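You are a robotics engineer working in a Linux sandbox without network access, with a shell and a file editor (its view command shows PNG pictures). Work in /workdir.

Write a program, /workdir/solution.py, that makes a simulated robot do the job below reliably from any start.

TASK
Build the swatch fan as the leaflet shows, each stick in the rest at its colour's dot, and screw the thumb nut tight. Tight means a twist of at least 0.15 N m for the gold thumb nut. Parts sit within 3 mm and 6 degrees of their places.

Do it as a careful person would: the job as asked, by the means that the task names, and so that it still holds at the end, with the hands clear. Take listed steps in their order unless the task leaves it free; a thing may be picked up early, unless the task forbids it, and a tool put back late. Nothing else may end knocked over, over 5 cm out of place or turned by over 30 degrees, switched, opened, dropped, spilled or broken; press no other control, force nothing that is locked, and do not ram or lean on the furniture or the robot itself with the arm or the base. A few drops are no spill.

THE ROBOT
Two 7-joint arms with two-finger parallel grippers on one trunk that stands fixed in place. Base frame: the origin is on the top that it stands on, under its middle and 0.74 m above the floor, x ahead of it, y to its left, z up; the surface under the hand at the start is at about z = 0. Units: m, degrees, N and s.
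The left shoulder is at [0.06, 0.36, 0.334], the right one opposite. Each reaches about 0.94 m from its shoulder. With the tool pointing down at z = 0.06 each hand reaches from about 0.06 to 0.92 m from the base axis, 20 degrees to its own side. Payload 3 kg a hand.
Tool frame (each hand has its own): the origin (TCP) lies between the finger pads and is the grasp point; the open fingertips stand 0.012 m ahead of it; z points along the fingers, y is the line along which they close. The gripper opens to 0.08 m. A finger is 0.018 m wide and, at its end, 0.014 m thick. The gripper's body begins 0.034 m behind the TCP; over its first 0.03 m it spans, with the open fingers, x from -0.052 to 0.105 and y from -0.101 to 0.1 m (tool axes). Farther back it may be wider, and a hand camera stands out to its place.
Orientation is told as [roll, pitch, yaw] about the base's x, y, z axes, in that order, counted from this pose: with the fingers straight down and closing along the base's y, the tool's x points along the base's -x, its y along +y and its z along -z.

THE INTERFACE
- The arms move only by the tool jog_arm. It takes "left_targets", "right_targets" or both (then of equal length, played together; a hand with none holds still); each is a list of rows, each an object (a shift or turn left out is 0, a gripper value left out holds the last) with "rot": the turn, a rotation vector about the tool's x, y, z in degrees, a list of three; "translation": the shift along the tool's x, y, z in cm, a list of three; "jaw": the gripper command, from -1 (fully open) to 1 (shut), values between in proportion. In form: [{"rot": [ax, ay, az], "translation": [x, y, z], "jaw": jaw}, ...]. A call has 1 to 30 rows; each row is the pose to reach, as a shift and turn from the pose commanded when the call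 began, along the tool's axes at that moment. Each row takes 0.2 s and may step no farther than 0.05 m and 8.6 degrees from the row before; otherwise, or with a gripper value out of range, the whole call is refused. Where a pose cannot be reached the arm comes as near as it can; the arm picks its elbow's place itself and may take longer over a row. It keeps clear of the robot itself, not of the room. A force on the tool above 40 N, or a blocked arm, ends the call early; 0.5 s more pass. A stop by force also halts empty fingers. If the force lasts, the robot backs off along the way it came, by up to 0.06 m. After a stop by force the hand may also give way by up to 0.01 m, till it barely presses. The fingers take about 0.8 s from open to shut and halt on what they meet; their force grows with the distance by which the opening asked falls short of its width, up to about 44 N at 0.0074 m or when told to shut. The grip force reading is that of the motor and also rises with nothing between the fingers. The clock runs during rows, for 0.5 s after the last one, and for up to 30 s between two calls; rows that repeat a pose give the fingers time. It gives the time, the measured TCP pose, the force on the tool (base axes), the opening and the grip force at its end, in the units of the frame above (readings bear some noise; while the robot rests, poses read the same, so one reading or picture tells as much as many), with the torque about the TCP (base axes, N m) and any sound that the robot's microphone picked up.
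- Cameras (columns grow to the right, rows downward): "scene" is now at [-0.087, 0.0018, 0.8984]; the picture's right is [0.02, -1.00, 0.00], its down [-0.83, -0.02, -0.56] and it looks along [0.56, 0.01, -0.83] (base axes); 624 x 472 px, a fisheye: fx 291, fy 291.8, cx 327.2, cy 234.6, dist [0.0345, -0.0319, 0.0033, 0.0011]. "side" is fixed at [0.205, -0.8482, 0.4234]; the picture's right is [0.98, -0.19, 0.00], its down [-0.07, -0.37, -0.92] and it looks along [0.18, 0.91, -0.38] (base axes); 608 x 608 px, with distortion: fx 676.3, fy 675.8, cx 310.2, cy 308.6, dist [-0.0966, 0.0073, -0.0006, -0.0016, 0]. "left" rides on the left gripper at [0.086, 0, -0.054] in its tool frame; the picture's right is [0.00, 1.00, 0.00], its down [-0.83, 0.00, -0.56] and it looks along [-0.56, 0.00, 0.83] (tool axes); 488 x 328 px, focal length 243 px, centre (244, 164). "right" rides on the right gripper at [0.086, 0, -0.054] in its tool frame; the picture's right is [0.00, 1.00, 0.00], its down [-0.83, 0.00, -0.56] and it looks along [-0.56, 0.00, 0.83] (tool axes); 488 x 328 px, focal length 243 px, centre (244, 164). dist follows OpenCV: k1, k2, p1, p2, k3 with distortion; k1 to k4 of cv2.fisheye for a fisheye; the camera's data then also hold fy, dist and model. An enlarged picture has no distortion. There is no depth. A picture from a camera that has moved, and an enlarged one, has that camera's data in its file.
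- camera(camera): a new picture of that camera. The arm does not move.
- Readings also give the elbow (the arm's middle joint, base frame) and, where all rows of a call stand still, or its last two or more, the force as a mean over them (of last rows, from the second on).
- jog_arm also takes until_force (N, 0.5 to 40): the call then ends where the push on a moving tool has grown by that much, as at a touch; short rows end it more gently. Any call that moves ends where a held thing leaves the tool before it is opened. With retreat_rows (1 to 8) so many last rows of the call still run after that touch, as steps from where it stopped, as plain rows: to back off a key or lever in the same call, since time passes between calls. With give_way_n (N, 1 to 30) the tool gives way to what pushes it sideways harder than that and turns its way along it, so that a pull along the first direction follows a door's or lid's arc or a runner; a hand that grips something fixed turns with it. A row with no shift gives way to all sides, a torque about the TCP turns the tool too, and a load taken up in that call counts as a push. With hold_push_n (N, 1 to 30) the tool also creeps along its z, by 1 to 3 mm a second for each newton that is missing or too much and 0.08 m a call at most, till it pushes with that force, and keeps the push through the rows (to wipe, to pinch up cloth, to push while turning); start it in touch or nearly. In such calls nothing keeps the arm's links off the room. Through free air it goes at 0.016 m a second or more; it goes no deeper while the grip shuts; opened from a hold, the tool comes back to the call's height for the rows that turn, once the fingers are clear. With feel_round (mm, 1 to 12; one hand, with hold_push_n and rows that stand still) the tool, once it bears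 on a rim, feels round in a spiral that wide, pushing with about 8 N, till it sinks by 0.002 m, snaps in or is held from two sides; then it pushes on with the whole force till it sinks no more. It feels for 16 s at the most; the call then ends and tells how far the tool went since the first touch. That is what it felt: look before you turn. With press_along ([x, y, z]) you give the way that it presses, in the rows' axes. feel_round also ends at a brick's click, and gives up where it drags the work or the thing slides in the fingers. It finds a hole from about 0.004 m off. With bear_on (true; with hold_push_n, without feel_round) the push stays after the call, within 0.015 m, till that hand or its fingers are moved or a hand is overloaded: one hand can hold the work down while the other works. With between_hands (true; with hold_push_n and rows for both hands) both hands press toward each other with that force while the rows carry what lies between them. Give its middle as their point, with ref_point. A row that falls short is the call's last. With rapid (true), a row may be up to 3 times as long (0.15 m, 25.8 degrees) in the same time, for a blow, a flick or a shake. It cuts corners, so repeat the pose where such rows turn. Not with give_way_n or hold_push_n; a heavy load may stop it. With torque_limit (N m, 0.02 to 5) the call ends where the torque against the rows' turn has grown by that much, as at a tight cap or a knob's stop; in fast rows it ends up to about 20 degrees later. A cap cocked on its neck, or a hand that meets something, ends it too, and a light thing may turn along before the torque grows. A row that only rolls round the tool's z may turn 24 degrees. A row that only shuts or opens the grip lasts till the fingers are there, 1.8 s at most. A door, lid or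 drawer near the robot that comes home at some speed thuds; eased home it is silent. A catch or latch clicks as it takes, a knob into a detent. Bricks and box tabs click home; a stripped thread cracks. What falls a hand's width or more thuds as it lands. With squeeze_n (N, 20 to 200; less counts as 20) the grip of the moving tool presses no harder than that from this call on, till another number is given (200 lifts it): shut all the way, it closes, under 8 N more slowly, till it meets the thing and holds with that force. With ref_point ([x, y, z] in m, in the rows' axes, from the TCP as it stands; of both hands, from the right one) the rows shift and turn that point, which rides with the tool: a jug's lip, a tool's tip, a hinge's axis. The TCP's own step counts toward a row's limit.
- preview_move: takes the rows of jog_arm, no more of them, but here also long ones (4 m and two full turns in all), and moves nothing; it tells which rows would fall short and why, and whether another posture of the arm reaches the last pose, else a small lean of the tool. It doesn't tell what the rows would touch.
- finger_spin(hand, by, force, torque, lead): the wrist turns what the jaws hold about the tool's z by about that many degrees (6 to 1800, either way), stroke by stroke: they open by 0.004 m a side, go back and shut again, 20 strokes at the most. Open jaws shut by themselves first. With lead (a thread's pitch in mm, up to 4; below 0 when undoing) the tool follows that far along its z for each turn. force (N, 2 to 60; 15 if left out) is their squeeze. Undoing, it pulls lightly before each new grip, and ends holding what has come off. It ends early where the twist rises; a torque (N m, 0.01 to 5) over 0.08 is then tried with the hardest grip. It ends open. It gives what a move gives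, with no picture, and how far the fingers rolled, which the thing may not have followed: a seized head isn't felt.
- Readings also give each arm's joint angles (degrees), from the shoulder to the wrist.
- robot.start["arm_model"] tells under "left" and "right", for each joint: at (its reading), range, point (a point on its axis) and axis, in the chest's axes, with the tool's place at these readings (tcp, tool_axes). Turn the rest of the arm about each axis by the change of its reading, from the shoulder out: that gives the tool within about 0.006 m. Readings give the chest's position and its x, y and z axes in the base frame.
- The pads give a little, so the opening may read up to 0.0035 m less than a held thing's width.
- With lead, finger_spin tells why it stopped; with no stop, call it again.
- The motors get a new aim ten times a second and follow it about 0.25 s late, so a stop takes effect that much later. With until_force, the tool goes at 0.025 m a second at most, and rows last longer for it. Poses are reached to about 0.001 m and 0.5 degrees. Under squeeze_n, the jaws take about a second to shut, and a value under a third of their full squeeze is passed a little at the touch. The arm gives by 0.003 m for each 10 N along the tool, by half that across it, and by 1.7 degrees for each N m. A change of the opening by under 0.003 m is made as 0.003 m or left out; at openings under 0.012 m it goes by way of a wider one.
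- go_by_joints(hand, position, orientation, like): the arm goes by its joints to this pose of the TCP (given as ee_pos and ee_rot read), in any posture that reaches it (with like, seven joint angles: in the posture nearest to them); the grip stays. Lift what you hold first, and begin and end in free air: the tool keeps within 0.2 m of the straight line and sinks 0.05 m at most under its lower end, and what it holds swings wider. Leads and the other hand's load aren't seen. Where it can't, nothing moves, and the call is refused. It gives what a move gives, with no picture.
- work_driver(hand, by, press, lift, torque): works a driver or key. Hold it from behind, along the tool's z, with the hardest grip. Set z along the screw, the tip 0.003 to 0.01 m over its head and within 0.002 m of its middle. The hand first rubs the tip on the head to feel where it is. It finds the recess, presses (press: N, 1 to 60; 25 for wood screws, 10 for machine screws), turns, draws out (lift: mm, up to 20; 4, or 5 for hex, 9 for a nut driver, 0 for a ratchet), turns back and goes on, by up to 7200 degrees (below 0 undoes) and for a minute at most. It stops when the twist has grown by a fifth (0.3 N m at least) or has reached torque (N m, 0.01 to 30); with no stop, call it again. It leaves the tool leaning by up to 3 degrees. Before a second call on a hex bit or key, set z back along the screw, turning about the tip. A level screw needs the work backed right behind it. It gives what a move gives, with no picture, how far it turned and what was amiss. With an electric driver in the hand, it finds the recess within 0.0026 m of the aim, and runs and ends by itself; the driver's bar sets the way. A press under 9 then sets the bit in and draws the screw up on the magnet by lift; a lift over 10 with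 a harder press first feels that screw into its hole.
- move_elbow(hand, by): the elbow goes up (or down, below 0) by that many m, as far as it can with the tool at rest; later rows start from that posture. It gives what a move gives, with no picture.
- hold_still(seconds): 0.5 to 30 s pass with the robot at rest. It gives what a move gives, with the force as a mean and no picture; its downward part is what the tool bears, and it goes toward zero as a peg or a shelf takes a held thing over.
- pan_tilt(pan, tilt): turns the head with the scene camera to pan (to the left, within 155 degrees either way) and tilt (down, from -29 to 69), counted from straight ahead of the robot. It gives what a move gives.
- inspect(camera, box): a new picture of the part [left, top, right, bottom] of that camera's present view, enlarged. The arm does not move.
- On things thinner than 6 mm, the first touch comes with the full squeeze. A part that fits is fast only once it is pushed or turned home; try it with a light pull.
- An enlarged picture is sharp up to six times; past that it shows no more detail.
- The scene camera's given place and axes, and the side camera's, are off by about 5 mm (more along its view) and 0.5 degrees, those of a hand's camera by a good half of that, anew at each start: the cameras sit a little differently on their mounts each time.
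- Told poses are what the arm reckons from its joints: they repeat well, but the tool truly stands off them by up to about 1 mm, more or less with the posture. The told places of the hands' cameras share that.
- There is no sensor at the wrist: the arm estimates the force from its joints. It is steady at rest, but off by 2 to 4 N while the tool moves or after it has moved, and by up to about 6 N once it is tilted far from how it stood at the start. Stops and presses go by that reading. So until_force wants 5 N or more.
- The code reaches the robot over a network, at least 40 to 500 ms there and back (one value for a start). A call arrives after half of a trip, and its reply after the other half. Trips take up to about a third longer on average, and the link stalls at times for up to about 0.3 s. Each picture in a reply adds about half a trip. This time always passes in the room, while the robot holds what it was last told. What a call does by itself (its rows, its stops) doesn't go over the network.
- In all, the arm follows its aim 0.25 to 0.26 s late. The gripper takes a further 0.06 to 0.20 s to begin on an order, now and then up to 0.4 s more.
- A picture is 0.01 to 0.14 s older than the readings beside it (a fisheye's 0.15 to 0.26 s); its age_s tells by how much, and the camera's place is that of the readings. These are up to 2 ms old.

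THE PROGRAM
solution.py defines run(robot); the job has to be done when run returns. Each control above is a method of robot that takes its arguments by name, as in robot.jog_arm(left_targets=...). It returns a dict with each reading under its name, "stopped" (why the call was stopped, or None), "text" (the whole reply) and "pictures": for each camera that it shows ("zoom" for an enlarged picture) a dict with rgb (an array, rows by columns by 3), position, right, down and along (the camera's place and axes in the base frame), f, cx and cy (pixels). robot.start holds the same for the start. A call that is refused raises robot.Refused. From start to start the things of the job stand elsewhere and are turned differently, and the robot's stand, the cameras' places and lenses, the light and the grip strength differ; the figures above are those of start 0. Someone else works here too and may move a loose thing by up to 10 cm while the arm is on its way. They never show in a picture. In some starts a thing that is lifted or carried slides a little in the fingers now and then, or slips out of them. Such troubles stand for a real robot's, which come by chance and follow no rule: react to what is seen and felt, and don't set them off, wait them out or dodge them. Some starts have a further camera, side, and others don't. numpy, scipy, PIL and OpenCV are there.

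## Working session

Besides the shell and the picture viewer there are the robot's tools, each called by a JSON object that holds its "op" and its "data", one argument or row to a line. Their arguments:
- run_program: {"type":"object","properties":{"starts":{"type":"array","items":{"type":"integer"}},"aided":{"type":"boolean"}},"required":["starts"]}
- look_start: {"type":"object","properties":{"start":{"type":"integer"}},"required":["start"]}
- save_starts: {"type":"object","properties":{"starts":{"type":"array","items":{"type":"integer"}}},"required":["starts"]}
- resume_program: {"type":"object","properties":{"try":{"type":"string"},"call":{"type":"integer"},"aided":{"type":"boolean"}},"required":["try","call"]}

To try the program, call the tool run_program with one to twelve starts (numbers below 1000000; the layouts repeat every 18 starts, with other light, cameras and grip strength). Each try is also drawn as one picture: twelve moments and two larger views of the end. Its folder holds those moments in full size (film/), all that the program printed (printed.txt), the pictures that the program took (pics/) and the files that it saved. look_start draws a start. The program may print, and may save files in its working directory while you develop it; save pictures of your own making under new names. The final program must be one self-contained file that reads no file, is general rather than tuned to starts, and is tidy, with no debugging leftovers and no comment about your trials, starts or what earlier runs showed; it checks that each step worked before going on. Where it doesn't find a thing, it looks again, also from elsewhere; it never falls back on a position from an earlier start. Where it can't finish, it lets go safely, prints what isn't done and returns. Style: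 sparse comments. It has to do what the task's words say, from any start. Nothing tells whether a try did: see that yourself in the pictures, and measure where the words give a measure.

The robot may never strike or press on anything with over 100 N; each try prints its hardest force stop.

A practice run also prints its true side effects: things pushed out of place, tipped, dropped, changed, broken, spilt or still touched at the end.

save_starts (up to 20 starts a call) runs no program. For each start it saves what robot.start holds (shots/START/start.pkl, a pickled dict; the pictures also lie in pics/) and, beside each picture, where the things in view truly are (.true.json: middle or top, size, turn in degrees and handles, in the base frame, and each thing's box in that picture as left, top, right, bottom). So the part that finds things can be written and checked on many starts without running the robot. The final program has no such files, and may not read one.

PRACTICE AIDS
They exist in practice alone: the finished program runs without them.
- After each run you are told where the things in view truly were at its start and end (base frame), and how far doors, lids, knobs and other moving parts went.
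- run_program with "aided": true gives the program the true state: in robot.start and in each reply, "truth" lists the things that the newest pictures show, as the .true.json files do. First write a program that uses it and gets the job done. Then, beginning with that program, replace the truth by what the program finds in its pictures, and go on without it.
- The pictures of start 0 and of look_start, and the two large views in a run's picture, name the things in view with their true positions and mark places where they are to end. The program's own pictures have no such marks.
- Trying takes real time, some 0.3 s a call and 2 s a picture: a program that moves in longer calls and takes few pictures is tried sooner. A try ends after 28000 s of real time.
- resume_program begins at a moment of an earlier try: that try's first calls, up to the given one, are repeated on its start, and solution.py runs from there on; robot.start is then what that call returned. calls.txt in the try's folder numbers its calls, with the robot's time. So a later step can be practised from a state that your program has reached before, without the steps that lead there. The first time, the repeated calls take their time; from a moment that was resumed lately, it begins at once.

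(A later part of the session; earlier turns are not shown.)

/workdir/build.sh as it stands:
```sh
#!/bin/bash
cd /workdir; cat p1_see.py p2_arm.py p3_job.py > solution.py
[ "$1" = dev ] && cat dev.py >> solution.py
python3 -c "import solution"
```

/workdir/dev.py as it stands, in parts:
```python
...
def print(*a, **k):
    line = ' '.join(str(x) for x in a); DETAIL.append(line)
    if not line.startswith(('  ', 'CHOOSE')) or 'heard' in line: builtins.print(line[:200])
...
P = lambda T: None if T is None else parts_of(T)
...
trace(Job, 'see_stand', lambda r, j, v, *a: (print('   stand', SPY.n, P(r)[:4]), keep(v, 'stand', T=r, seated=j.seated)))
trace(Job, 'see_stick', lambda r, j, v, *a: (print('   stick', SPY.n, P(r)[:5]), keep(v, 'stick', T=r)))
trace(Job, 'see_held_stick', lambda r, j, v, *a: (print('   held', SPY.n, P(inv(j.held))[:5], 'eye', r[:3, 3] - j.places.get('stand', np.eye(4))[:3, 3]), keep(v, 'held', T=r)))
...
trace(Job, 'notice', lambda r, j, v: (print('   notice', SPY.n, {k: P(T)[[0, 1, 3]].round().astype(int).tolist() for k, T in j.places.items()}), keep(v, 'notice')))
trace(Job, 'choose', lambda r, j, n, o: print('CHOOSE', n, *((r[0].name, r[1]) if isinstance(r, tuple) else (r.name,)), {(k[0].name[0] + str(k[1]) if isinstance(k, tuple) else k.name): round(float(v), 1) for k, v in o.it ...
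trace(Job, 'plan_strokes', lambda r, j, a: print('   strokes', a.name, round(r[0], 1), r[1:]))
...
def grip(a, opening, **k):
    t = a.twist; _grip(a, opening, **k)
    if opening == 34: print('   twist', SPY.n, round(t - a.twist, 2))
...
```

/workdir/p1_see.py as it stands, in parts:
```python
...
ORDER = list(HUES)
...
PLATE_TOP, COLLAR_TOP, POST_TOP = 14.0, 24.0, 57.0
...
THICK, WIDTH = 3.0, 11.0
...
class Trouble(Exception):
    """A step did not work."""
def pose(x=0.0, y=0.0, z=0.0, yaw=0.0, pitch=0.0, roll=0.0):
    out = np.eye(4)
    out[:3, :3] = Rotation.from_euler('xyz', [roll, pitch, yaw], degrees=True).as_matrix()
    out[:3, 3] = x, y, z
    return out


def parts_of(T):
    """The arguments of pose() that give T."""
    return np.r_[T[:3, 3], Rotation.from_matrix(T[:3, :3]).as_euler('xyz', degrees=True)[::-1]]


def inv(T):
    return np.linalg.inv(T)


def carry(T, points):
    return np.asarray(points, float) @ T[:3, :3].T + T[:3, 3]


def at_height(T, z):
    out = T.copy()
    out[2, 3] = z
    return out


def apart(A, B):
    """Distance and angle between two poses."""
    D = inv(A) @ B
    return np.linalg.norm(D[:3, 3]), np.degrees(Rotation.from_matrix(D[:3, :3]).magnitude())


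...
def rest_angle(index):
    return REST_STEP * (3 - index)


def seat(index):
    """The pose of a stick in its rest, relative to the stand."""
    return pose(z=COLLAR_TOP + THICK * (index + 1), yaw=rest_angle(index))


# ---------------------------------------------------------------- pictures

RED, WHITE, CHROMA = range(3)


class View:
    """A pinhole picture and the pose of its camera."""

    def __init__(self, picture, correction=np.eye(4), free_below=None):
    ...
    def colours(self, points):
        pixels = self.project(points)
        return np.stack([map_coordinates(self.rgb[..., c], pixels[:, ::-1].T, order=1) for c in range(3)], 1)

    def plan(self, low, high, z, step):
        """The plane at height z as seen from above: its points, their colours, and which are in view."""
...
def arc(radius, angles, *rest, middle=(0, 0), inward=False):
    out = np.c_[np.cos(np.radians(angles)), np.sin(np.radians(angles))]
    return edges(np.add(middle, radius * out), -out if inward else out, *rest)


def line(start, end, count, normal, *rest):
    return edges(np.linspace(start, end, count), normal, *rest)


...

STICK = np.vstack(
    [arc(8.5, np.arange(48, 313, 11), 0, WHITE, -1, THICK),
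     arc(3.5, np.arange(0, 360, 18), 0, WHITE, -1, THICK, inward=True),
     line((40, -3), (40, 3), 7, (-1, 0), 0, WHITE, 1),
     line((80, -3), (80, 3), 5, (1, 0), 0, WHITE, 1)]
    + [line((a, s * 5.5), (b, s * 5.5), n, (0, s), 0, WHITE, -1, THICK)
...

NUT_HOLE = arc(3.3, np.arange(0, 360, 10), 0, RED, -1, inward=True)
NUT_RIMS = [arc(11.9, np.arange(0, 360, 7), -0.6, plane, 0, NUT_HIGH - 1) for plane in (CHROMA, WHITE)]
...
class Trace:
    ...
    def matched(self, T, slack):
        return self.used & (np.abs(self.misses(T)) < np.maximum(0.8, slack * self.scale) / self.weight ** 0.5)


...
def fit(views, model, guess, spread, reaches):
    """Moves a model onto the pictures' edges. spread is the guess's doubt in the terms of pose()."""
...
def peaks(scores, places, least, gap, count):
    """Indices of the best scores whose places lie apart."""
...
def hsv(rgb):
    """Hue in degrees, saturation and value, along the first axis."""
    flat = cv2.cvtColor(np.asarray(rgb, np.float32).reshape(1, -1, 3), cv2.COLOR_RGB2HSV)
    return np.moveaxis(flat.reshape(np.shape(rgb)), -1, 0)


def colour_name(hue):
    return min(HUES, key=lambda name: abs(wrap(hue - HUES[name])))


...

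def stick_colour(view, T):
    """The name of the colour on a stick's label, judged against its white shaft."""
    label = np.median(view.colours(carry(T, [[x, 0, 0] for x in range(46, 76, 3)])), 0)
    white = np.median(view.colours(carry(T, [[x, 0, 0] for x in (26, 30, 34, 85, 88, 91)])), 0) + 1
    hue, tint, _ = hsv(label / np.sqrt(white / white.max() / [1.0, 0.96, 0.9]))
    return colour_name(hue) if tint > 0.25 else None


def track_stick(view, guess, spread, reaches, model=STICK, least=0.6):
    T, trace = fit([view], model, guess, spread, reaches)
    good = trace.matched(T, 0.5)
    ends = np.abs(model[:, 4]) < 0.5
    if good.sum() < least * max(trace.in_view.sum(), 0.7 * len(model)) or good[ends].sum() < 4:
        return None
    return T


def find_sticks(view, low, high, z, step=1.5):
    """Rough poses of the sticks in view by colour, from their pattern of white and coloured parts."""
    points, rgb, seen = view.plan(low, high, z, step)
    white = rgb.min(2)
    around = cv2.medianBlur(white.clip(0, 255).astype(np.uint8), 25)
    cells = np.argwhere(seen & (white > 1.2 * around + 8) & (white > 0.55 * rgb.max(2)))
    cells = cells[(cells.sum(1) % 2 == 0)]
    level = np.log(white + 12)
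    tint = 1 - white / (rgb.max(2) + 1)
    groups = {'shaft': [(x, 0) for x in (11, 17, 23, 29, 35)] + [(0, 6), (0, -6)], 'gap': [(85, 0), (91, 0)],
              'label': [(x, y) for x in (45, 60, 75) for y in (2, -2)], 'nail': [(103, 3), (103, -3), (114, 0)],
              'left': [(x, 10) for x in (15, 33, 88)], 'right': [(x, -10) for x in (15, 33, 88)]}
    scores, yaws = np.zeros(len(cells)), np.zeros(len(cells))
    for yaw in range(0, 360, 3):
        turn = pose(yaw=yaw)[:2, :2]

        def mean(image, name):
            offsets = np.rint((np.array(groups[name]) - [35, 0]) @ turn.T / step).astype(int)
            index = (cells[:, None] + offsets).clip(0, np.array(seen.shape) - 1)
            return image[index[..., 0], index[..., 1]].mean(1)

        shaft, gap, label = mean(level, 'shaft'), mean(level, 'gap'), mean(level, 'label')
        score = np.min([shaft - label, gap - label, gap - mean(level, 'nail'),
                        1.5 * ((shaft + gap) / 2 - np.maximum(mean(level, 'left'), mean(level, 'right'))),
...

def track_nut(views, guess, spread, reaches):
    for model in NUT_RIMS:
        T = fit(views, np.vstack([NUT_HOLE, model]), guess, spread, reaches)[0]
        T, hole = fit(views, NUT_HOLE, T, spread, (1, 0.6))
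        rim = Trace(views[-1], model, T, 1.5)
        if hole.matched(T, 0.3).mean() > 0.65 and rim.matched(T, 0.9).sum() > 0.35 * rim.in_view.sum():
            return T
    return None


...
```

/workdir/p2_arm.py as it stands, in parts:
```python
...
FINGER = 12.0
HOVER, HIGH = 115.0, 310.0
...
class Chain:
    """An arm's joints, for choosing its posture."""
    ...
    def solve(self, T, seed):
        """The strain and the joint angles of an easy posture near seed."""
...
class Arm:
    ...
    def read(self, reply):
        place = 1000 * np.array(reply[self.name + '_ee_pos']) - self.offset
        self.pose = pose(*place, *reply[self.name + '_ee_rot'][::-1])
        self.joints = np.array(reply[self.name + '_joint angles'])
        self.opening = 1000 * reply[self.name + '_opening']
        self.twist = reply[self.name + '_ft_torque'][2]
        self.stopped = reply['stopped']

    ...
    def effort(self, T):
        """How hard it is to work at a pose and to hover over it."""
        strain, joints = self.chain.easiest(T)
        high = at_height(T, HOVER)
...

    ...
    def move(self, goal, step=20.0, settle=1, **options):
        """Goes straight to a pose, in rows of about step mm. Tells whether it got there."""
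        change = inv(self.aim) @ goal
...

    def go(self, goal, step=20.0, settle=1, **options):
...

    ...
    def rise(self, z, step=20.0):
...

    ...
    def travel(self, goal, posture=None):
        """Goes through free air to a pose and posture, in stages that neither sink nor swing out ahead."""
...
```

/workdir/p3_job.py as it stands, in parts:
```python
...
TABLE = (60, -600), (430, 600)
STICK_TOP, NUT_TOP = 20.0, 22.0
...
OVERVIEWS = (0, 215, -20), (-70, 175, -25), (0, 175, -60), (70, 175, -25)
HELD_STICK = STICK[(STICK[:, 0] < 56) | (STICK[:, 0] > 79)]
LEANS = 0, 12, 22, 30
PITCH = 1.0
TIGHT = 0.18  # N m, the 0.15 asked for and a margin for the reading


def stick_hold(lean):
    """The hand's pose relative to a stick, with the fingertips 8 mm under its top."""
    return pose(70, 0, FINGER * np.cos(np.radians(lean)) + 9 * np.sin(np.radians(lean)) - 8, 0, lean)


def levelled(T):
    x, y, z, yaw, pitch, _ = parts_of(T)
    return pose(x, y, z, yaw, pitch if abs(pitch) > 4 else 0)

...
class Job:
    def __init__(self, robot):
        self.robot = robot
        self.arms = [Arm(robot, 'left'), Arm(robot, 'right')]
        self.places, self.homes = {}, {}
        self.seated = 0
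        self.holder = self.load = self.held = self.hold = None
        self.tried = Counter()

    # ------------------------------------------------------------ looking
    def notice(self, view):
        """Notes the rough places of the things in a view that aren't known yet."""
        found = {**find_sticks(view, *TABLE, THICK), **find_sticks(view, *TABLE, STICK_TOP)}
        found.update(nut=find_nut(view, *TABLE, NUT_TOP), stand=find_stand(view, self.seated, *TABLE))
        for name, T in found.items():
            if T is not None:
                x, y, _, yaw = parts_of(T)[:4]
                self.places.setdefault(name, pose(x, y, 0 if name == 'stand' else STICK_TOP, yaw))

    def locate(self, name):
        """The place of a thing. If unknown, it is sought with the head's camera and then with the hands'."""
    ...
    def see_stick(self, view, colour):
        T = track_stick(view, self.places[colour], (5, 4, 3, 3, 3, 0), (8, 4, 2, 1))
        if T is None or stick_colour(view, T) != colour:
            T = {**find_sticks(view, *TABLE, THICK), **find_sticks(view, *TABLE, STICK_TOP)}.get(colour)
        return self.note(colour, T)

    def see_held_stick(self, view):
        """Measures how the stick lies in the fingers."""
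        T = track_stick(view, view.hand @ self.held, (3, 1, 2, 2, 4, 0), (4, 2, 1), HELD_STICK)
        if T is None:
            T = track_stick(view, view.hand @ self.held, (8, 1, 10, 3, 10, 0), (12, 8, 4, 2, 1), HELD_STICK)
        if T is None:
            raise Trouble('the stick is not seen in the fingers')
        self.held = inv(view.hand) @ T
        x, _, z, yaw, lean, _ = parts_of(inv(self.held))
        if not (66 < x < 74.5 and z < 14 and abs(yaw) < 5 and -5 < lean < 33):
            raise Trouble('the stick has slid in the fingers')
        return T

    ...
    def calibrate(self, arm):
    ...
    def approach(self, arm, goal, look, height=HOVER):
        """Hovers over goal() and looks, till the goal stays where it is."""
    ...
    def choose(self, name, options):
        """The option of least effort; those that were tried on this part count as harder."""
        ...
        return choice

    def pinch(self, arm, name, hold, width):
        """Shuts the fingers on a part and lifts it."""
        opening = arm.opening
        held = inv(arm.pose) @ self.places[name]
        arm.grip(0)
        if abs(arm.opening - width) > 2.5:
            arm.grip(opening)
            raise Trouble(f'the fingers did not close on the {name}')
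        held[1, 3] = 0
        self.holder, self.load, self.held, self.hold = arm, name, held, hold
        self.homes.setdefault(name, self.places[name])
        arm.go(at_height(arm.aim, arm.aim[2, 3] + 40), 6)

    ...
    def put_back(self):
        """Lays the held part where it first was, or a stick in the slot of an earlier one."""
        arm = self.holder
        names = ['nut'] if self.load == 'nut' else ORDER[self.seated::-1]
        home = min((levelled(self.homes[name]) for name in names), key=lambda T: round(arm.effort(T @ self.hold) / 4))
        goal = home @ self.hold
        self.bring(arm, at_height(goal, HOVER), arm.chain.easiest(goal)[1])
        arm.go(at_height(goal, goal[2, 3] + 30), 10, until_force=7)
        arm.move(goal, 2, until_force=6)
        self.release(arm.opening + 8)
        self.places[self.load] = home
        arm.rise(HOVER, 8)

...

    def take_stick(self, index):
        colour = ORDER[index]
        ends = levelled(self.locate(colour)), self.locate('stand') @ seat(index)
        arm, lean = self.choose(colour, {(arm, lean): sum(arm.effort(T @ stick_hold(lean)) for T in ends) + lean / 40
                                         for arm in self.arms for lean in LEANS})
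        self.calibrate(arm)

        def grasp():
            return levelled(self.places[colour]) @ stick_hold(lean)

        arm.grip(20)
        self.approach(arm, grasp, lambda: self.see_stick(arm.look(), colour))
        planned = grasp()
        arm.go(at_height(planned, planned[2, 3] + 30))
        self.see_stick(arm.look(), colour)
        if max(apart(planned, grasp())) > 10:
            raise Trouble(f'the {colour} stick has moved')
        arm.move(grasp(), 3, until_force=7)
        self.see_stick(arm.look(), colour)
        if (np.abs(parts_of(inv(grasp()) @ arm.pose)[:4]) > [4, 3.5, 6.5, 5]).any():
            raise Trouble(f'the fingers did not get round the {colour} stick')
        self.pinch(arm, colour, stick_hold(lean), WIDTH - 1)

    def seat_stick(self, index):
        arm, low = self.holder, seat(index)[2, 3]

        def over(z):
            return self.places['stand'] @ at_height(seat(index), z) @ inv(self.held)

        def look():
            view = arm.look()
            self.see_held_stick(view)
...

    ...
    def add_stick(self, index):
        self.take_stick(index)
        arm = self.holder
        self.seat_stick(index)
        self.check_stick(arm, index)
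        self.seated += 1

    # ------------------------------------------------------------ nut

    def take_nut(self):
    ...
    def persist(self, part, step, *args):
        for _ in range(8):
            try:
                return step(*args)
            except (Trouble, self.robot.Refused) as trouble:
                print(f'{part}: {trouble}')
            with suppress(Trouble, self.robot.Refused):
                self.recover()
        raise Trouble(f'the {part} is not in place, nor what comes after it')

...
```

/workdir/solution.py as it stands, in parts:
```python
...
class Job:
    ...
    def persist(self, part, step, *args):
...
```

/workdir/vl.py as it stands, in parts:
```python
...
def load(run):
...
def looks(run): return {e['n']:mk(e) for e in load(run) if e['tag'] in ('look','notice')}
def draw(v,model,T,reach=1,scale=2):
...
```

View /workdir/a.png

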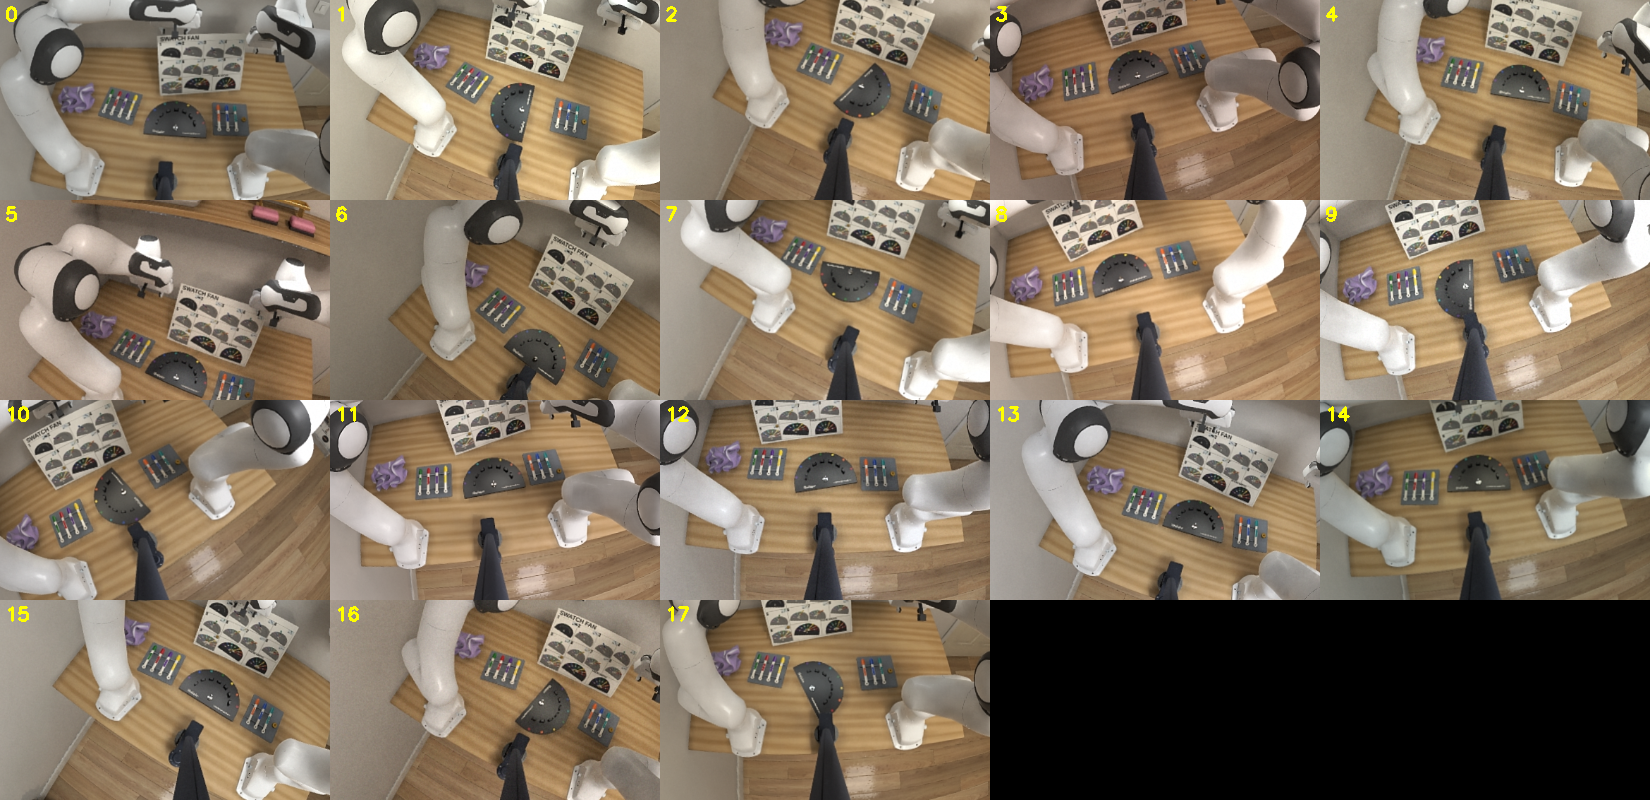

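```bash
cd /workdir && python3 - <<'E'
s=open('p1_see.py').read()

s=s.replace('''def seat(index):
    """The pose of a stick in its rest, relative to the stand."""
    return pose(z=COLLAR_TOP + THICK * (index + 1), yaw=rest_angle(index))
''','''def seat(index):
    """The pose of a stick in its rest, relative to the stand."""
    return pose(z=COLLAR_TOP + THICK * (index + 1), yaw=rest_angle(index))


def face(T, toward=None):
    """What takes a stick's pose to that of its upper face, or of the face that looks toward a point, and back."""
    shown = T[2, 2] if toward is None else carry(inv(T), toward)[2]
    return np.eye(4) if shown > 0 else OVER


OVER = pose(z=-THICK, roll=180)
''')

a=s.index('STICK = np.vstack('); b=s.index('NUT_HOLE =')
s=s[:a]+'''EYE = [arc(8.5, np.arange(48, 313, 11), 0, WHITE, -1, THICK),
       arc(3.5, np.arange(0, 360, 18), 0, WHITE, -1, THICK, inward=True)]

LABEL_SIDE = np.vstack(
    EYE + [line((40, -3), (40, 3), 7, (-1, 0), 0, WHITE, 1), line((80, -3), (80, 3), 5, (1, 0), 0, WHITE, 1)]
    + [line((a, s * 5.5), (b, s * 5.5), n, (0, s), 0, WHITE, -1, THICK)
       for s in (1, -1) for a, b, n in ((10, 37, 12), (83, 92, 4))]
    + [line((43, s * 4.5), (77, s * 4.5), 8, (0, s), 0, WHITE, 1) for s in (1, -1)])

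PLAIN_SIDE = np.vstack(
    EYE + [line((102, -4), (102, 4), 10, (1, 0), 0, WHITE, -1, THICK)]
    + [line((10, s * 5.5), (94, s * 5.5), 25, (0, s), 0, WHITE, -1, THICK) for s in (1, -1)])

'''+s[b:]

a=s.index('def stick_colour'); b=s.index('def track_nut')
s=s[:a]+'''def stick_colour(view, T):
    """The name of a stick's colour, from its label or, face down, its nail, judged against its white shaft."""
    marks = [[x, 0, 0] for x in range(46, 76, 3)] if T[2, 2] > 0 else list(product((108, 113, 118), (-4, 0, 4), [0]))
    paint = np.median(view.colours(carry(T, marks)), 0)
    white = np.median(view.colours(carry(T @ face(T), [[x, 0, 0] for x in (26, 30, 34, 85, 88, 91)])), 0) + 1
    hue, tint, _ = hsv(paint / np.sqrt(white / white.max() / [1.0, 0.96, 0.9]))
    return colour_name(hue) if tint > 0.25 else None


def track_stick(view, guess, spread, reaches, hidden=(0, 0), least=0.6):
    """A stick's pose near a guess, or None. hidden is a stretch of its length that isn't in view."""
    turn = face(guess, view.camera[:3, 3])
    model = PLAIN_SIDE if turn is OVER else LABEL_SIDE
    model = model[(model[:, 0] <= hidden[0]) | (model[:, 0] > hidden[1])]
    T, trace = fit([view], model, guess @ turn, spread, reaches)
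    good = trace.matched(T, 0.5)
    ends = np.abs(model[:, 4]) < 0.5
    if good.sum() < least * max(trace.in_view.sum(), 0.7 * len(model)) or good[ends].sum() < 4:
        return None
    return T @ turn


def find_sticks(view, low, high, z, step=1.5):
    """Rough poses of the sticks in view by colour, from the pattern of white and coloured parts on either face."""
    points, rgb, seen = view.plan(low, high, z, step)
    white = rgb.min(2)
    around = cv2.medianBlur(white.clip(0, 255).astype(np.uint8), 25)
    cells = np.argwhere(seen & (white > 1.2 * around + 8) & (white > 0.55 * rgb.max(2)))
    cells = cells[(cells.sum(1) % 2 == 0)]
    level = np.log(white + 12)
    tint = 1 - white / (rgb.max(2) + 1)
    groups = {'shaft': [(x, 0) for x in (11, 17, 23, 29, 35)] + [(0, 6), (0, -6)], 'gap': [(85, 0), (91, 0)],
              'label': [(x, y) for x in (45, 60, 75) for y in (2, -2)], 'nail': [(106, 3), (106, -3), (115, 0)],
              'left': [(x, 10) for x in (15, 33, 88)], 'right': [(x, -10) for x in (15, 33, 88)],
              'eye': [(0, 0), (-12, 0)]}
    scores, yaws = np.zeros((2, len(cells))), np.zeros((2, len(cells)))
    for yaw in range(0, 360, 3):
        turn = pose(yaw=yaw)[:2, :2]

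        def mean(image, name):
            offsets = np.rint((np.array(groups[name]) - [35, 0]) @ turn.T / step).astype(int)
            index = (cells[:, None] + offsets).clip(0, np.array(seen.shape) - 1)
            return image[index[..., 0], index[..., 1]].mean(1)

        shaft, gap, label, nail, left, right, eye = (
            mean(level, name) for name in ('shaft', 'gap', 'label', 'nail', 'left', 'right', 'eye'))
        sides, bare = np.maximum(left, right), mean(tint, 'shaft')
        score = np.array([
            np.min([shaft - label, gap - label, gap - nail, 1.5 * ((shaft + gap) / 2 - sides),
                    2.5 * (mean(tint, 'label') - bare)], 0),
            np.min([label - nail, gap - nail, 1.5 * (np.min([shaft, label, gap], 0) - sides), 2 * (shaft - eye),
                    2.5 * (mean(tint, 'nail') - bare)], 0)])
        yaws[score > scores] = yaw
        scores = np.maximum(scores, score)
    places = points[cells[:, 0], cells[:, 1]]
    found = {}
    for side, turn in enumerate((np.eye(4), OVER)):
        for i in peaks(scores[side], places, 0.3, 12, 14):
            guess = pose(*places[i], yaws[side, i]) @ pose(-35) @ turn
            T = track_stick(view, guess, (5, 3, 12, 3, 5, 8), (6, 3, 2, 1), least=0.5)
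            colour = None if T is None else stick_colour(view, T)
            if colour:
                found.setdefault(colour, T)
    return found


'''+s[b:]
open('p1_see.py','w').write(s)

s=open('p3_job.py').read()
s=s.replace("HELD_STICK = STICK[(STICK[:, 0] < 56) | (STICK[:, 0] > 79)]\n","SPOTS = 70, 45, 84, 24  # where a stick may be pinched; only the first leaves room at the rests\n")
s=s.replace('''def stick_hold(lean):
    """The hand's pose relative to a stick, with the fingertips 8 mm under its top."""
    return pose(70, 0, FINGER * np.cos(np.radians(lean)) + 9 * np.sin(np.radians(lean)) - 8, 0, lean)


def levelled(T):
    x, y, z, yaw, pitch, _ = parts_of(T)
''','''def stick_hold(spot, lean, depth):
    """The hand's pose relative to a stick's upper face, with the fingertips at a depth under it."""
    return pose(spot, 0, FINGER * np.cos(np.radians(lean)) + 9 * np.sin(np.radians(lean)) - depth, 0, lean)


def levelled(T):
    """The pose of a part's upper face, without its roll and any slight slope."""
    x, y, z, yaw, pitch, _ = parts_of(T @ face(T))
''')
s=s.replace("        self.tried = Counter()\n","        self.tried, self.blocked = Counter(), Counter()\n")
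s=s.replace("self.places.setdefault(name, pose(x, y, 0 if name == 'stand' else STICK_TOP, yaw))","self.places.setdefault(name, pose(x, y, 0 if name == 'stand' else STICK_TOP, yaw) @ face(T))")
s=s.replace("self.places[colour], (5, 4, 3, 3, 3, 0), (8, 4, 2, 1))","self.places[colour], (5, 4, 3, 3, 3, 3), (8, 4, 2, 1))")
s=s.replace("(4, 2, 1), HELD_STICK)","(4, 2, 1), (56, 79))").replace("(12, 8, 4, 2, 1), HELD_STICK)","(12, 8, 4, 2, 1), (56, 79))")
s=s.replace('''        held = inv(arm.pose) @ self.places[name]
''','''        held = inv(arm.pose) @ levelled(self.places[name]) @ face(self.places[name])
''')
a=s.index("    def take_stick"); b=s.index("    def seat_stick")
s=s[:a]+'''    def plan_stick(self, index):
        """The arm and the hold for a stick. One that has strayed may be taken anywhere and laid in a slot first."""
        colour = ORDER[index]
        stick, target = self.locate(colour), self.locate('stand') @ seat(index)
        stray = self.blocked or face(stick) is OVER or self.homes and not any(
            max(apart(stick, home)) < 12 for home in [self.homes.get(colour, stick), *self.homes.values()])
        depth, options = 5 if stray else 8, {}
        for arm, spot, lean in product(self.arms, SPOTS if stray else SPOTS[:1], LEANS):
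            hold = stick_hold(spot, lean, depth)
            onward = arm.effort(target @ hold) if spot == SPOTS[0] and face(stick) is not OVER else 8
            options[arm, spot, lean] = (arm.effort(levelled(stick) @ hold) + onward + lean / (8 if stray else 40)
                                        + 20 * self.blocked[spot] + SPOTS.index(spot) / 2)
        arm, spot, lean = self.choose(colour, options)
        return arm, stick_hold(spot, lean, depth), depth

    def take_stick(self, index):
        colour = ORDER[index]
        arm, hold, depth = self.plan_stick(index)
        self.calibrate(arm)

        def grasp():
            return levelled(self.places[colour]) @ hold

        arm.grip(20)
        self.approach(arm, grasp, lambda: self.see_stick(arm.look(), colour))
        planned = grasp()
        arm.go(at_height(planned, planned[2, 3] + 30))
        self.see_stick(arm.look(), colour)
        if max(apart(planned, grasp())) > 10:
            raise Trouble(f'the {colour} stick has moved')
        self.blocked[hold[0, 3]] += 1
        arm.move(grasp(), 3, until_force=7)
        self.see_stick(arm.look(), colour)
        if (np.abs(parts_of(inv(grasp()) @ arm.pose)[:4]) > [4, 3.5, depth - 1.5, 5]).any():
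            raise Trouble(f'the fingers did not get round the {colour} stick')
        self.pinch(arm, colour, hold, WIDTH - 1)

    def turn_over(self):
        """Passes a stick that is held face down to the other hand, which meets it from its label's side."""
        giver, taker = sorted(self.arms, key=lambda arm: arm is not self.holder)
        spot = self.hold[0, 3] + (-33 if self.hold[0, 3] > 57 else 33)
        hold = stick_hold(spot, 0, 7)
        stick = pose(340 - self.hold[0, 3] / 2 - spot / 2, 0, 220, roll=-90 * taker.side)
        meeting = {giver: stick @ inv(self.held), taker: stick @ hold}
        back = {arm: pose(y=60 * arm.side) @ goal for arm, goal in meeting.items()}
        taker.grip(26)
        giver.rise(HOVER)
        try:
            for arm in meeting:
                arm.travel(pose(y=150 * arm.side) @ arm.gate)
                arm.travel(back[arm], SIDEWAYS)
            giver.go(meeting[giver], 10)
            taker.go(giver.pose @ self.held @ hold, 5, until_force=7)
            taker.grip(0)
            if abs(taker.opening - WIDTH + 1) > 2.5:
                taker.grip(26)
                raise Trouble('the other hand did not get hold of the stick')
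            self.holder, self.hold, self.held = taker, hold, inv(hold)
            giver.grip(26)
        finally:
            for arm in meeting:
                arm.move(pose(y=50 * arm.side) @ arm.aim, 8)
            for arm in meeting:
                arm.travel(pose(y=150 * arm.side) @ arm.gate)
                arm.travel(arm.rest)

'''+s[b:]
s=s.replace("PITCH = 1.0\n","SIDEWAYS = np.array([25, 10, 0, 155, 110, 85, -78])  # joint angles of a level hand that points at the other one\nPITCH = 1.0\n")
s=s.replace("        self.homes.setdefault(name, self.places[name])\n","        self.homes.setdefault(name, levelled(self.places[name]))\n        self.blocked.clear()\n")
s=s.replace("home = min((levelled(self.homes[name]) for name in names),","home = min((self.homes[name] for name in names),")
s=s.replace("        self.places[self.load] = home\n","        self.places[self.load] = home @ face(self.held)\n")
s=s.replace('''        self.take_stick(index)
        arm = self.holder
''','''        self.take_stick(index)
        if face(self.held) is OVER:
            self.turn_over()
        if self.hold[0, 3] != SPOTS[0]:
            self.put_back()
            self.take_stick(index)
        arm = self.holder
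''')
s=s.replace("for _ in range(8):\n            try:","for _ in range(14):\n            try:")
open('p3_job.py','w').write(s)
s=open('dev.py').read()
s=s.replace("print('CHOOSE', n, *((r[0].name, r[1]) if isinstance(r, tuple) else (r.name,)), {(k[0].name[0] + str(k[1]) if","print('CHOOSE', n, *((r[0].name, '/'.join(map(str, r[1:]))) if isinstance(r, tuple) else (r.name,)), {(k[0].name[0] + '/'.join(map(str, k[1:])) if")
s=s.replace("print('   stick', SPY.n, P(r)[:5])","print('   stick', SPY.n, P(r))")
open('dev.py','w').write(s)
E
./build.sh && cat > an18.py <<'E'
from vl import *
import time
for run,ns in (('024_start34',None),('023_start34',range(192,256))):
  for n,v in looks(run).items():
    if ns and n not in ns: continue
    t=time.time(); r={**find_sticks(v,*TABLE,THICK),**find_sticks(v,*TABLE,STICK_TOP)}
    print(run,n,round(time.time()-t,1),{k:parts_of(T).round().astype(int).tolist() for k,T in r.items()})
st=pickle.load(open('shots/0/start.pkl','rb'))
for name,side in (('left',1),('right',-1)):
    c=Chain(st,name,side)
    for y in (4,64):
        print(name,c.solve(pose(340,y*side,220,roll=-90*side),SIDEWAYS))
E
python3 an18.py
```

```text
024_start34 5 1.2 {'purple': [264, -21, 18, -29, -3, 1], 'red': [275, 235, 21, 9, 1, -3], 'yellow': [321, 153, 11, -62, 0, -156]}
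024_start34 7 0.5 {'yellow': [310, 168, 15, -66, -5, 161]}
024_start34 9 0.8 {'yellow': [321, 153, 11, -58, 7, -174]}
024_start34 11 0.8 {'yellow': [321, 154, 12, -61, 1, -176]}
024_start34 13 2.6 {'teal': [264, -20, 22, -80, -2, -3], 'green': [262, -17, 29, -105, -3, -7], 'blue': [267, -25, 12, -53, -3, 7], 'red': [274, 233, 25, 10, 2, -7], 'purple': [258, -9, 25, -30, 0, 179], 'yellow': [320, 153, 13, -59, 6, -174]}
024_start34 15 0.4 {'yellow': [320, 153, 12, -59, 5, -174]}
023_start34 192 2.4 {'teal': [264, -11, 24, -81, -2, -11], 'purple': [267, -11, 18, -29, 4, -11], 'blue': [267, -11, 17, -55, 0, -11], 'green': [259, -11, 36, -104, 1, -7], 'yellow': [318, 154, 11, -59, 7, -171]}
023_start34 193 1.5 {'red': [274, 237, 17, 9, 0, -3]}
023_start34 194 0.5 {'orange': [254, -244, 19, -7, 0, 5]}
023_start34 195 2.1 {'red': [272, 235, 21, 9, 1, -6], 'orange': [252, -244, 23, -7, 1, 5], 'blue': [267, -11, 18, -55, 2, -8], 'purple': [268, -11, 16, -29, 5, -11], 'teal': [266, -11, 24, -81, -1, -6], 'green': [263, -12, 28, -104, 0, -20], 'yellow': [315, 153, 16, -59, 8, -176]}
023_start34 199 2.4 {'green': [260, -11, 39, -104, 3, -5], 'teal': [260, -11, 38, -79, 4, -6], 'blue': [262, -11, 29, -54, 1, -7], 'purple': [264, -11, 19, -30, -1, -2], 'red': [278, 241, 14, 8, -1, -8], 'yellow': [318, 148, 16, -60, 5, -178]}
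023_start34 207 1.7 {'red': [276, 234, 21, 9, 1, -5], 'yellow': [320, 153, 12, -62, 1, -174], 'purple': [259, -17, 18, -27, -5, -15]}
023_start34 211 1.9 {'red': [277, 233, 20, 8, 1, 6], 'yellow': [352, 406, 5, 27, -5, -165]}
023_start34 223 2.3 {'green': [261, -8, 32, -105, 2, 3], 'orange': [253, -243, 22, -7, 1, 10], 'teal': [263, -4, 24, -79, 4, -12], 'purple': [270, 9, 3, -33, -2, -7], 'blue': [263, -10, 26, -57, -5, -9]}
023_start34 227 0.3 {'orange': [252, -243, 19, -7, 0, -6]}
023_start34 232 2.6 {'green': [253, -11, 25, -102, -5, 3], 'purple': [262, -12, 21, -27, -11, 13], 'blue': [252, -19, 5, -53, -3, 1], 'teal': [256, -13, 27, -77, -1, 13], 'yellow': [320, 154, 8, -61, 1, 178]}
023_start34 241 2.2 {'red': [275, 234, 19, 9, 3, -6], 'yellow': [317, 163, 16, -57, -7, -164]}
023_start34 245 1.2 {'red': [275, 232, 18, 8, 2, 4]}
left (np.float64(5.658054908878823), array([ 28.97,   3.23,   1.16, 158.93, 118.91,  81.09, -74.47]))
left (np.float64(5.056276299242269), array([ 19.41,   0.23,  -0.3 , 163.37, 108.39,  84.7 , -74.46]))
right (np.float64(5.660041535893818), array([ 29.27,   3.23,   0.89, 158.93, 118.94,  81.1 , -74.47]))
right (np.float64(5.056842242541056), array([ 19.26,   0.23,  -0.12, 163.37, 108.41,  84.7 , -74.47]))
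```

```bash
cd /workdir && cat > an19.py <<'E'
from vl import *
ims=[]
for run,n,c in (('024_start34',7,'yellow'),('024_start34',13,'purple'),('023_start34',211,'yellow'),('023_start34',241,'yellow')):
    v=looks(run)[n]; T={**find_sticks(v,*TABLE,THICK),**find_sticks(v,*TABLE,STICK_TOP)}[c]
    ims.append(draw(v,PLAIN_SIDE,T@OVER,1,1.5))
cv2.imwrite('a.png',np.vstack([np.hstack(ims[:2]),np.hstack(ims[2:])]))
E
python3 an19.py
```

```text
(no output)
```

View /workdir/a.png

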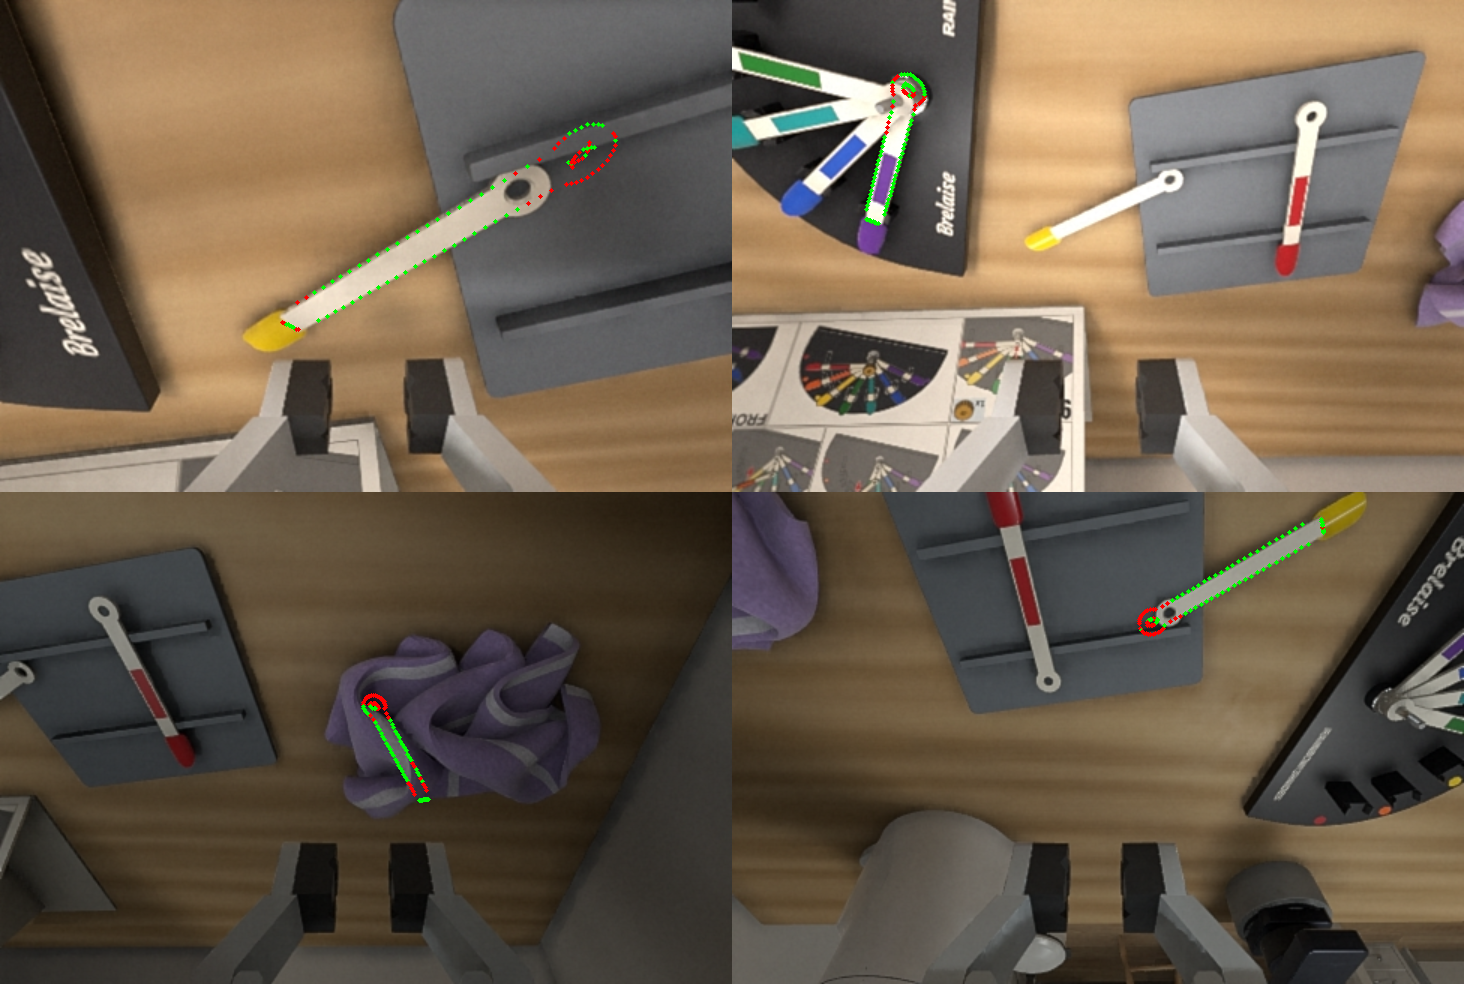

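```bash
cd /workdir && python3 - <<'E'
s=open('p1_see.py').read()
s=s.replace('''    ends = np.abs(model[:, 4]) < 0.5
    if good.sum() < least * max(trace.in_view.sum(), 0.7 * len(model)) or good[ends].sum() < 4:
        return None
    return T @ turn
''','''    ends, eye = np.abs(model[:, 4]) < 0.5, trace.in_view & (model[:, 0] < 9)
    if good.sum() < least * max(trace.in_view.sum(), 0.7 * len(model)) or good[ends].sum() < 4:
        return None
    return None if turn is OVER and good[eye].sum() < 0.6 * eye.sum() else T @ turn
''')
s=s.replace('''    paint = np.median(view.colours(carry(T, marks)), 0)
    white = np.median(view.colours(carry(T @ face(T), [[x, 0, 0] for x in (26, 30, 34, 85, 88, 91)])), 0) + 1
''','''    bare = (26, 30, 34, 85, 88, 91) if T[2, 2] > 0 else range(46, 76, 3)
    paint = np.median(view.colours(carry(T, marks)), 0)
    white = np.median(view.colours(carry(T @ face(T), [[x, 0, 0] for x in bare])), 0) + 1
''')
s=s.replace("    return colour_name(hue) if tint > 0.25 else None","    return colour_name(hue) if tint > 0.25 and white.min() > 0.55 * white.max() else None")
s=s.replace("              'eye': [(0, 0), (-12, 0)]}","              'ring': [(-6, 0), (0, 6), (0, -6)], 'eye': [(0, 0), (-12, 0)]}")
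s=s.replace('''        shaft, gap, label, nail, left, right, eye = (
            mean(level, name) for name in ('shaft', 'gap', 'label', 'nail', 'left', 'right', 'eye'))
''','''        shaft, gap, label, nail, left, right, ring, eye = (mean(level, name) for name in groups)
''').replace("2 * (shaft - eye),","1.5 * (ring - eye),")
open('p1_see.py','w').write(s)
E
./build.sh && python3 an18.py | cut -c1-330
```

```text
024_start34 5 0.9 {'purple': [264, -21, 18, -29, -3, 1], 'red': [275, 235, 21, 9, 1, -3], 'yellow': [321, 153, 11, -62, 0, -156]}
024_start34 7 0.5 {'yellow': [318, 152, 15, -62, 2, -176]}
024_start34 9 0.5 {'yellow': [321, 153, 11, -58, 8, -174]}
024_start34 11 0.5 {'yellow': [321, 154, 13, -61, -1, -172]}
024_start34 13 2.2 {'teal': [264, -20, 22, -80, -2, -3], 'green': [262, -17, 29, -105, -3, -7], 'blue': [267, -25, 12, -53, -3, 7], 'red': [274, 233, 25, 10, 2, -7], 'purple': [270, -32, -2, -24, -6, 10], 'yellow': [318, 152, 16, -61, 2, -175]}
024_start34 15 0.4 {'yellow': [320, 154, 11, -60, 5, -172]}
023_start34 192 2.0 {'teal': [264, -11, 24, -81, -2, -11], 'purple': [267, -11, 18, -29, 4, -11], 'blue': [267, -11, 17, -55, 0, -11], 'green': [259, -11, 36, -104, 1, -7], 'yellow': [318, 154, 11, -59, 7, -171]}
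023_start34 193 1.1 {'red': [274, 237, 17, 9, 0, -3]}
023_start34 194 0.3 {'orange': [254, -244, 19, -7, 0, 5]}
023_start34 195 1.9 {'red': [272, 235, 21, 9, 1, -6], 'orange': [252, -244, 23, -7, 1, 5], 'blue': [267, -11, 18, -55, 2, -8], 'purple': [268, -11, 16, -29, 5, -11], 'teal': [266, -11, 24, -81, -1, -6], 'green': [263, -12, 28, -104, 0, -20], 'yellow': [315, 153, 16, -59, 8, -176]}
023_start34 199 1.9 {'green': [260, -11, 39, -104, 3, -5], 'teal': [260, -11, 38, -79, 4, -6], 'blue': [262, -11, 29, -54, 1, -7], 'purple': [264, -11, 19, -30, -1, -2], 'red': [278, 241, 14, 8, -1, -8], 'yellow': [321, 153, 9, -58, 8, -174]}
023_start34 207 1.1 {'red': [276, 234, 21, 9, 1, -5], 'yellow': [320, 153, 12, -62, 1, -173], 'purple': [259, -17, 18, -27, -5, -15]}
023_start34 211 1.2 {'red': [277, 233, 20, 8, 1, 6]}
023_start34 223 2.2 {'green': [261, -8, 32, -105, 2, 3], 'orange': [253, -243, 22, -7, 1, 10], 'teal': [263, -4, 24, -79, 4, -12], 'purple': [270, 9, 3, -33, -2, -7], 'blue': [263, -10, 26, -57, -5, -9]}
023_start34 227 0.3 {'orange': [252, -243, 19, -7, 0, -6]}
023_start34 232 2.3 {'green': [253, -11, 25, -102, -5, 3], 'purple': [262, -12, 21, -27, -11, 13], 'blue': [252, -19, 5, -53, -3, 1], 'teal': [256, -13, 27, -77, -1, 13], 'yellow': [320, 154, 8, -61, 0, 179]}
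023_start34 241 1.9 {'red': [275, 234, 19, 9, 3, -6], 'yellow': [323, 154, 19, -59, 0, 174]}
023_start34 245 1.1 {'red': [275, 232, 18, 8, 2, 4]}
left (np.float64(5.658054908878823), array([ 28.97,   3.23,   1.16, 158.93, 118.91,  81.09, -74.47]))
left (np.float64(5.056276299242269), array([ 19.41,   0.23,  -0.3 , 163.37, 108.39,  84.7 , -74.46]))
right (np.float64(5.660041535893818), array([ 29.27,   3.23,   0.89, 158.93, 118.94,  81.1 , -74.47]))
right (np.float64(5.056842242541056), array([ 19.26,   0.23,  -0.12, 163.37, 108.41,  84.7 , -74.47]))
```

```bash
cd /workdir && ./build.sh dev && cat >> solution.py <<'E'
VERBOSE = True
def _run(robot):
    j = Job(robot); j.seated = 4
    j.homes = {'yellow': pose(289,150.5,20,9), 'purple': pose(282,192.3,20,9), 'green': pose(270,275.7,20,9), 'blue': pose(248,-285,20,-7), 'teal': pose(242,-327,20,-7)}
    j.persist('yellow', j.add_stick, 4)
E
```

```text
(no output)
```

{"op": "resume_program", "data": {
  "try": "023_start34",
  "call": 187
}}

```text
start 34: the program ran to its end; ended at 514 s after 107 calls; force stops 0; side effects: none; picture: runs/025_start34/film.png
truly, at the start (base frame, m): swatch stand middle [0.247, -0.062, 0.028], turned 165.0 degrees; purple display stick middle [0.341, 0.202, 0.019], turned -81.0 degrees; blue display stick middle [0.307, -0.292, 0.019], turned -97.0 degrees; teal display stick middle [0.301, -0.334, 0.019], turned -97.0 degrees; green display stick middle [0.329, 0.285, 0.019], turned -81.0 degrees; yellow display stick middle [0.348, 0.16, 0.019], turned -81.0 degrees; orange display stick middle [0.312, -0.251, 0.019], turned -97.0 degrees; red display stick middle [0.335, 0.243, 0.019], turned -81.0 degrees; gold thumb nut middle [0.292, -0.375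, 0.015], turned 83.0 degrees; swatch fan leaflet middle [0.55, -0.121, 0.133], turned -89.0 degrees; parts board middle [0.339, 0.222, 0.009], turned -81.0 degrees; parts board middle [0.305, -0.313, 0.009], turned -97.0 degrees
truly, at the end (base frame, m): swatch stand middle [0.247, -0.062, 0.028], turned 165.0 degrees; purple display stick middle [0.312, -0.04, 0.026], turned -120.0 degrees; blue display stick middle [0.296, -0.059, 0.029], turned -144.0 degrees; teal display stick middle [0.272, -0.069, 0.032], turned -170.0 degrees; green display stick middle [0.246, -0.068, 0.035], turned 165.0 degrees; yellow display stick middle [0.223, -0.056, 0.038], turned 140.0 degrees; orange display stick middle [0.312, -0.251, 0.019], turned -97.0 degrees; red display stick middle [0.335, 0.243, 0.019], turned -81.0 degrees; gold thumb nut middle [0.292, -0.375, 0.015], turned 83.0 degrees; parts board middle [0.305, -0.313, 0.009], turned -97.0 degrees; parts board middle [0.339, 0.222, 0.009], turned -81.0 degrees; swatch fan leaflet middle [0.55, -0.121, 0.133], turned -89.0 degrees
END t None calls 107
```

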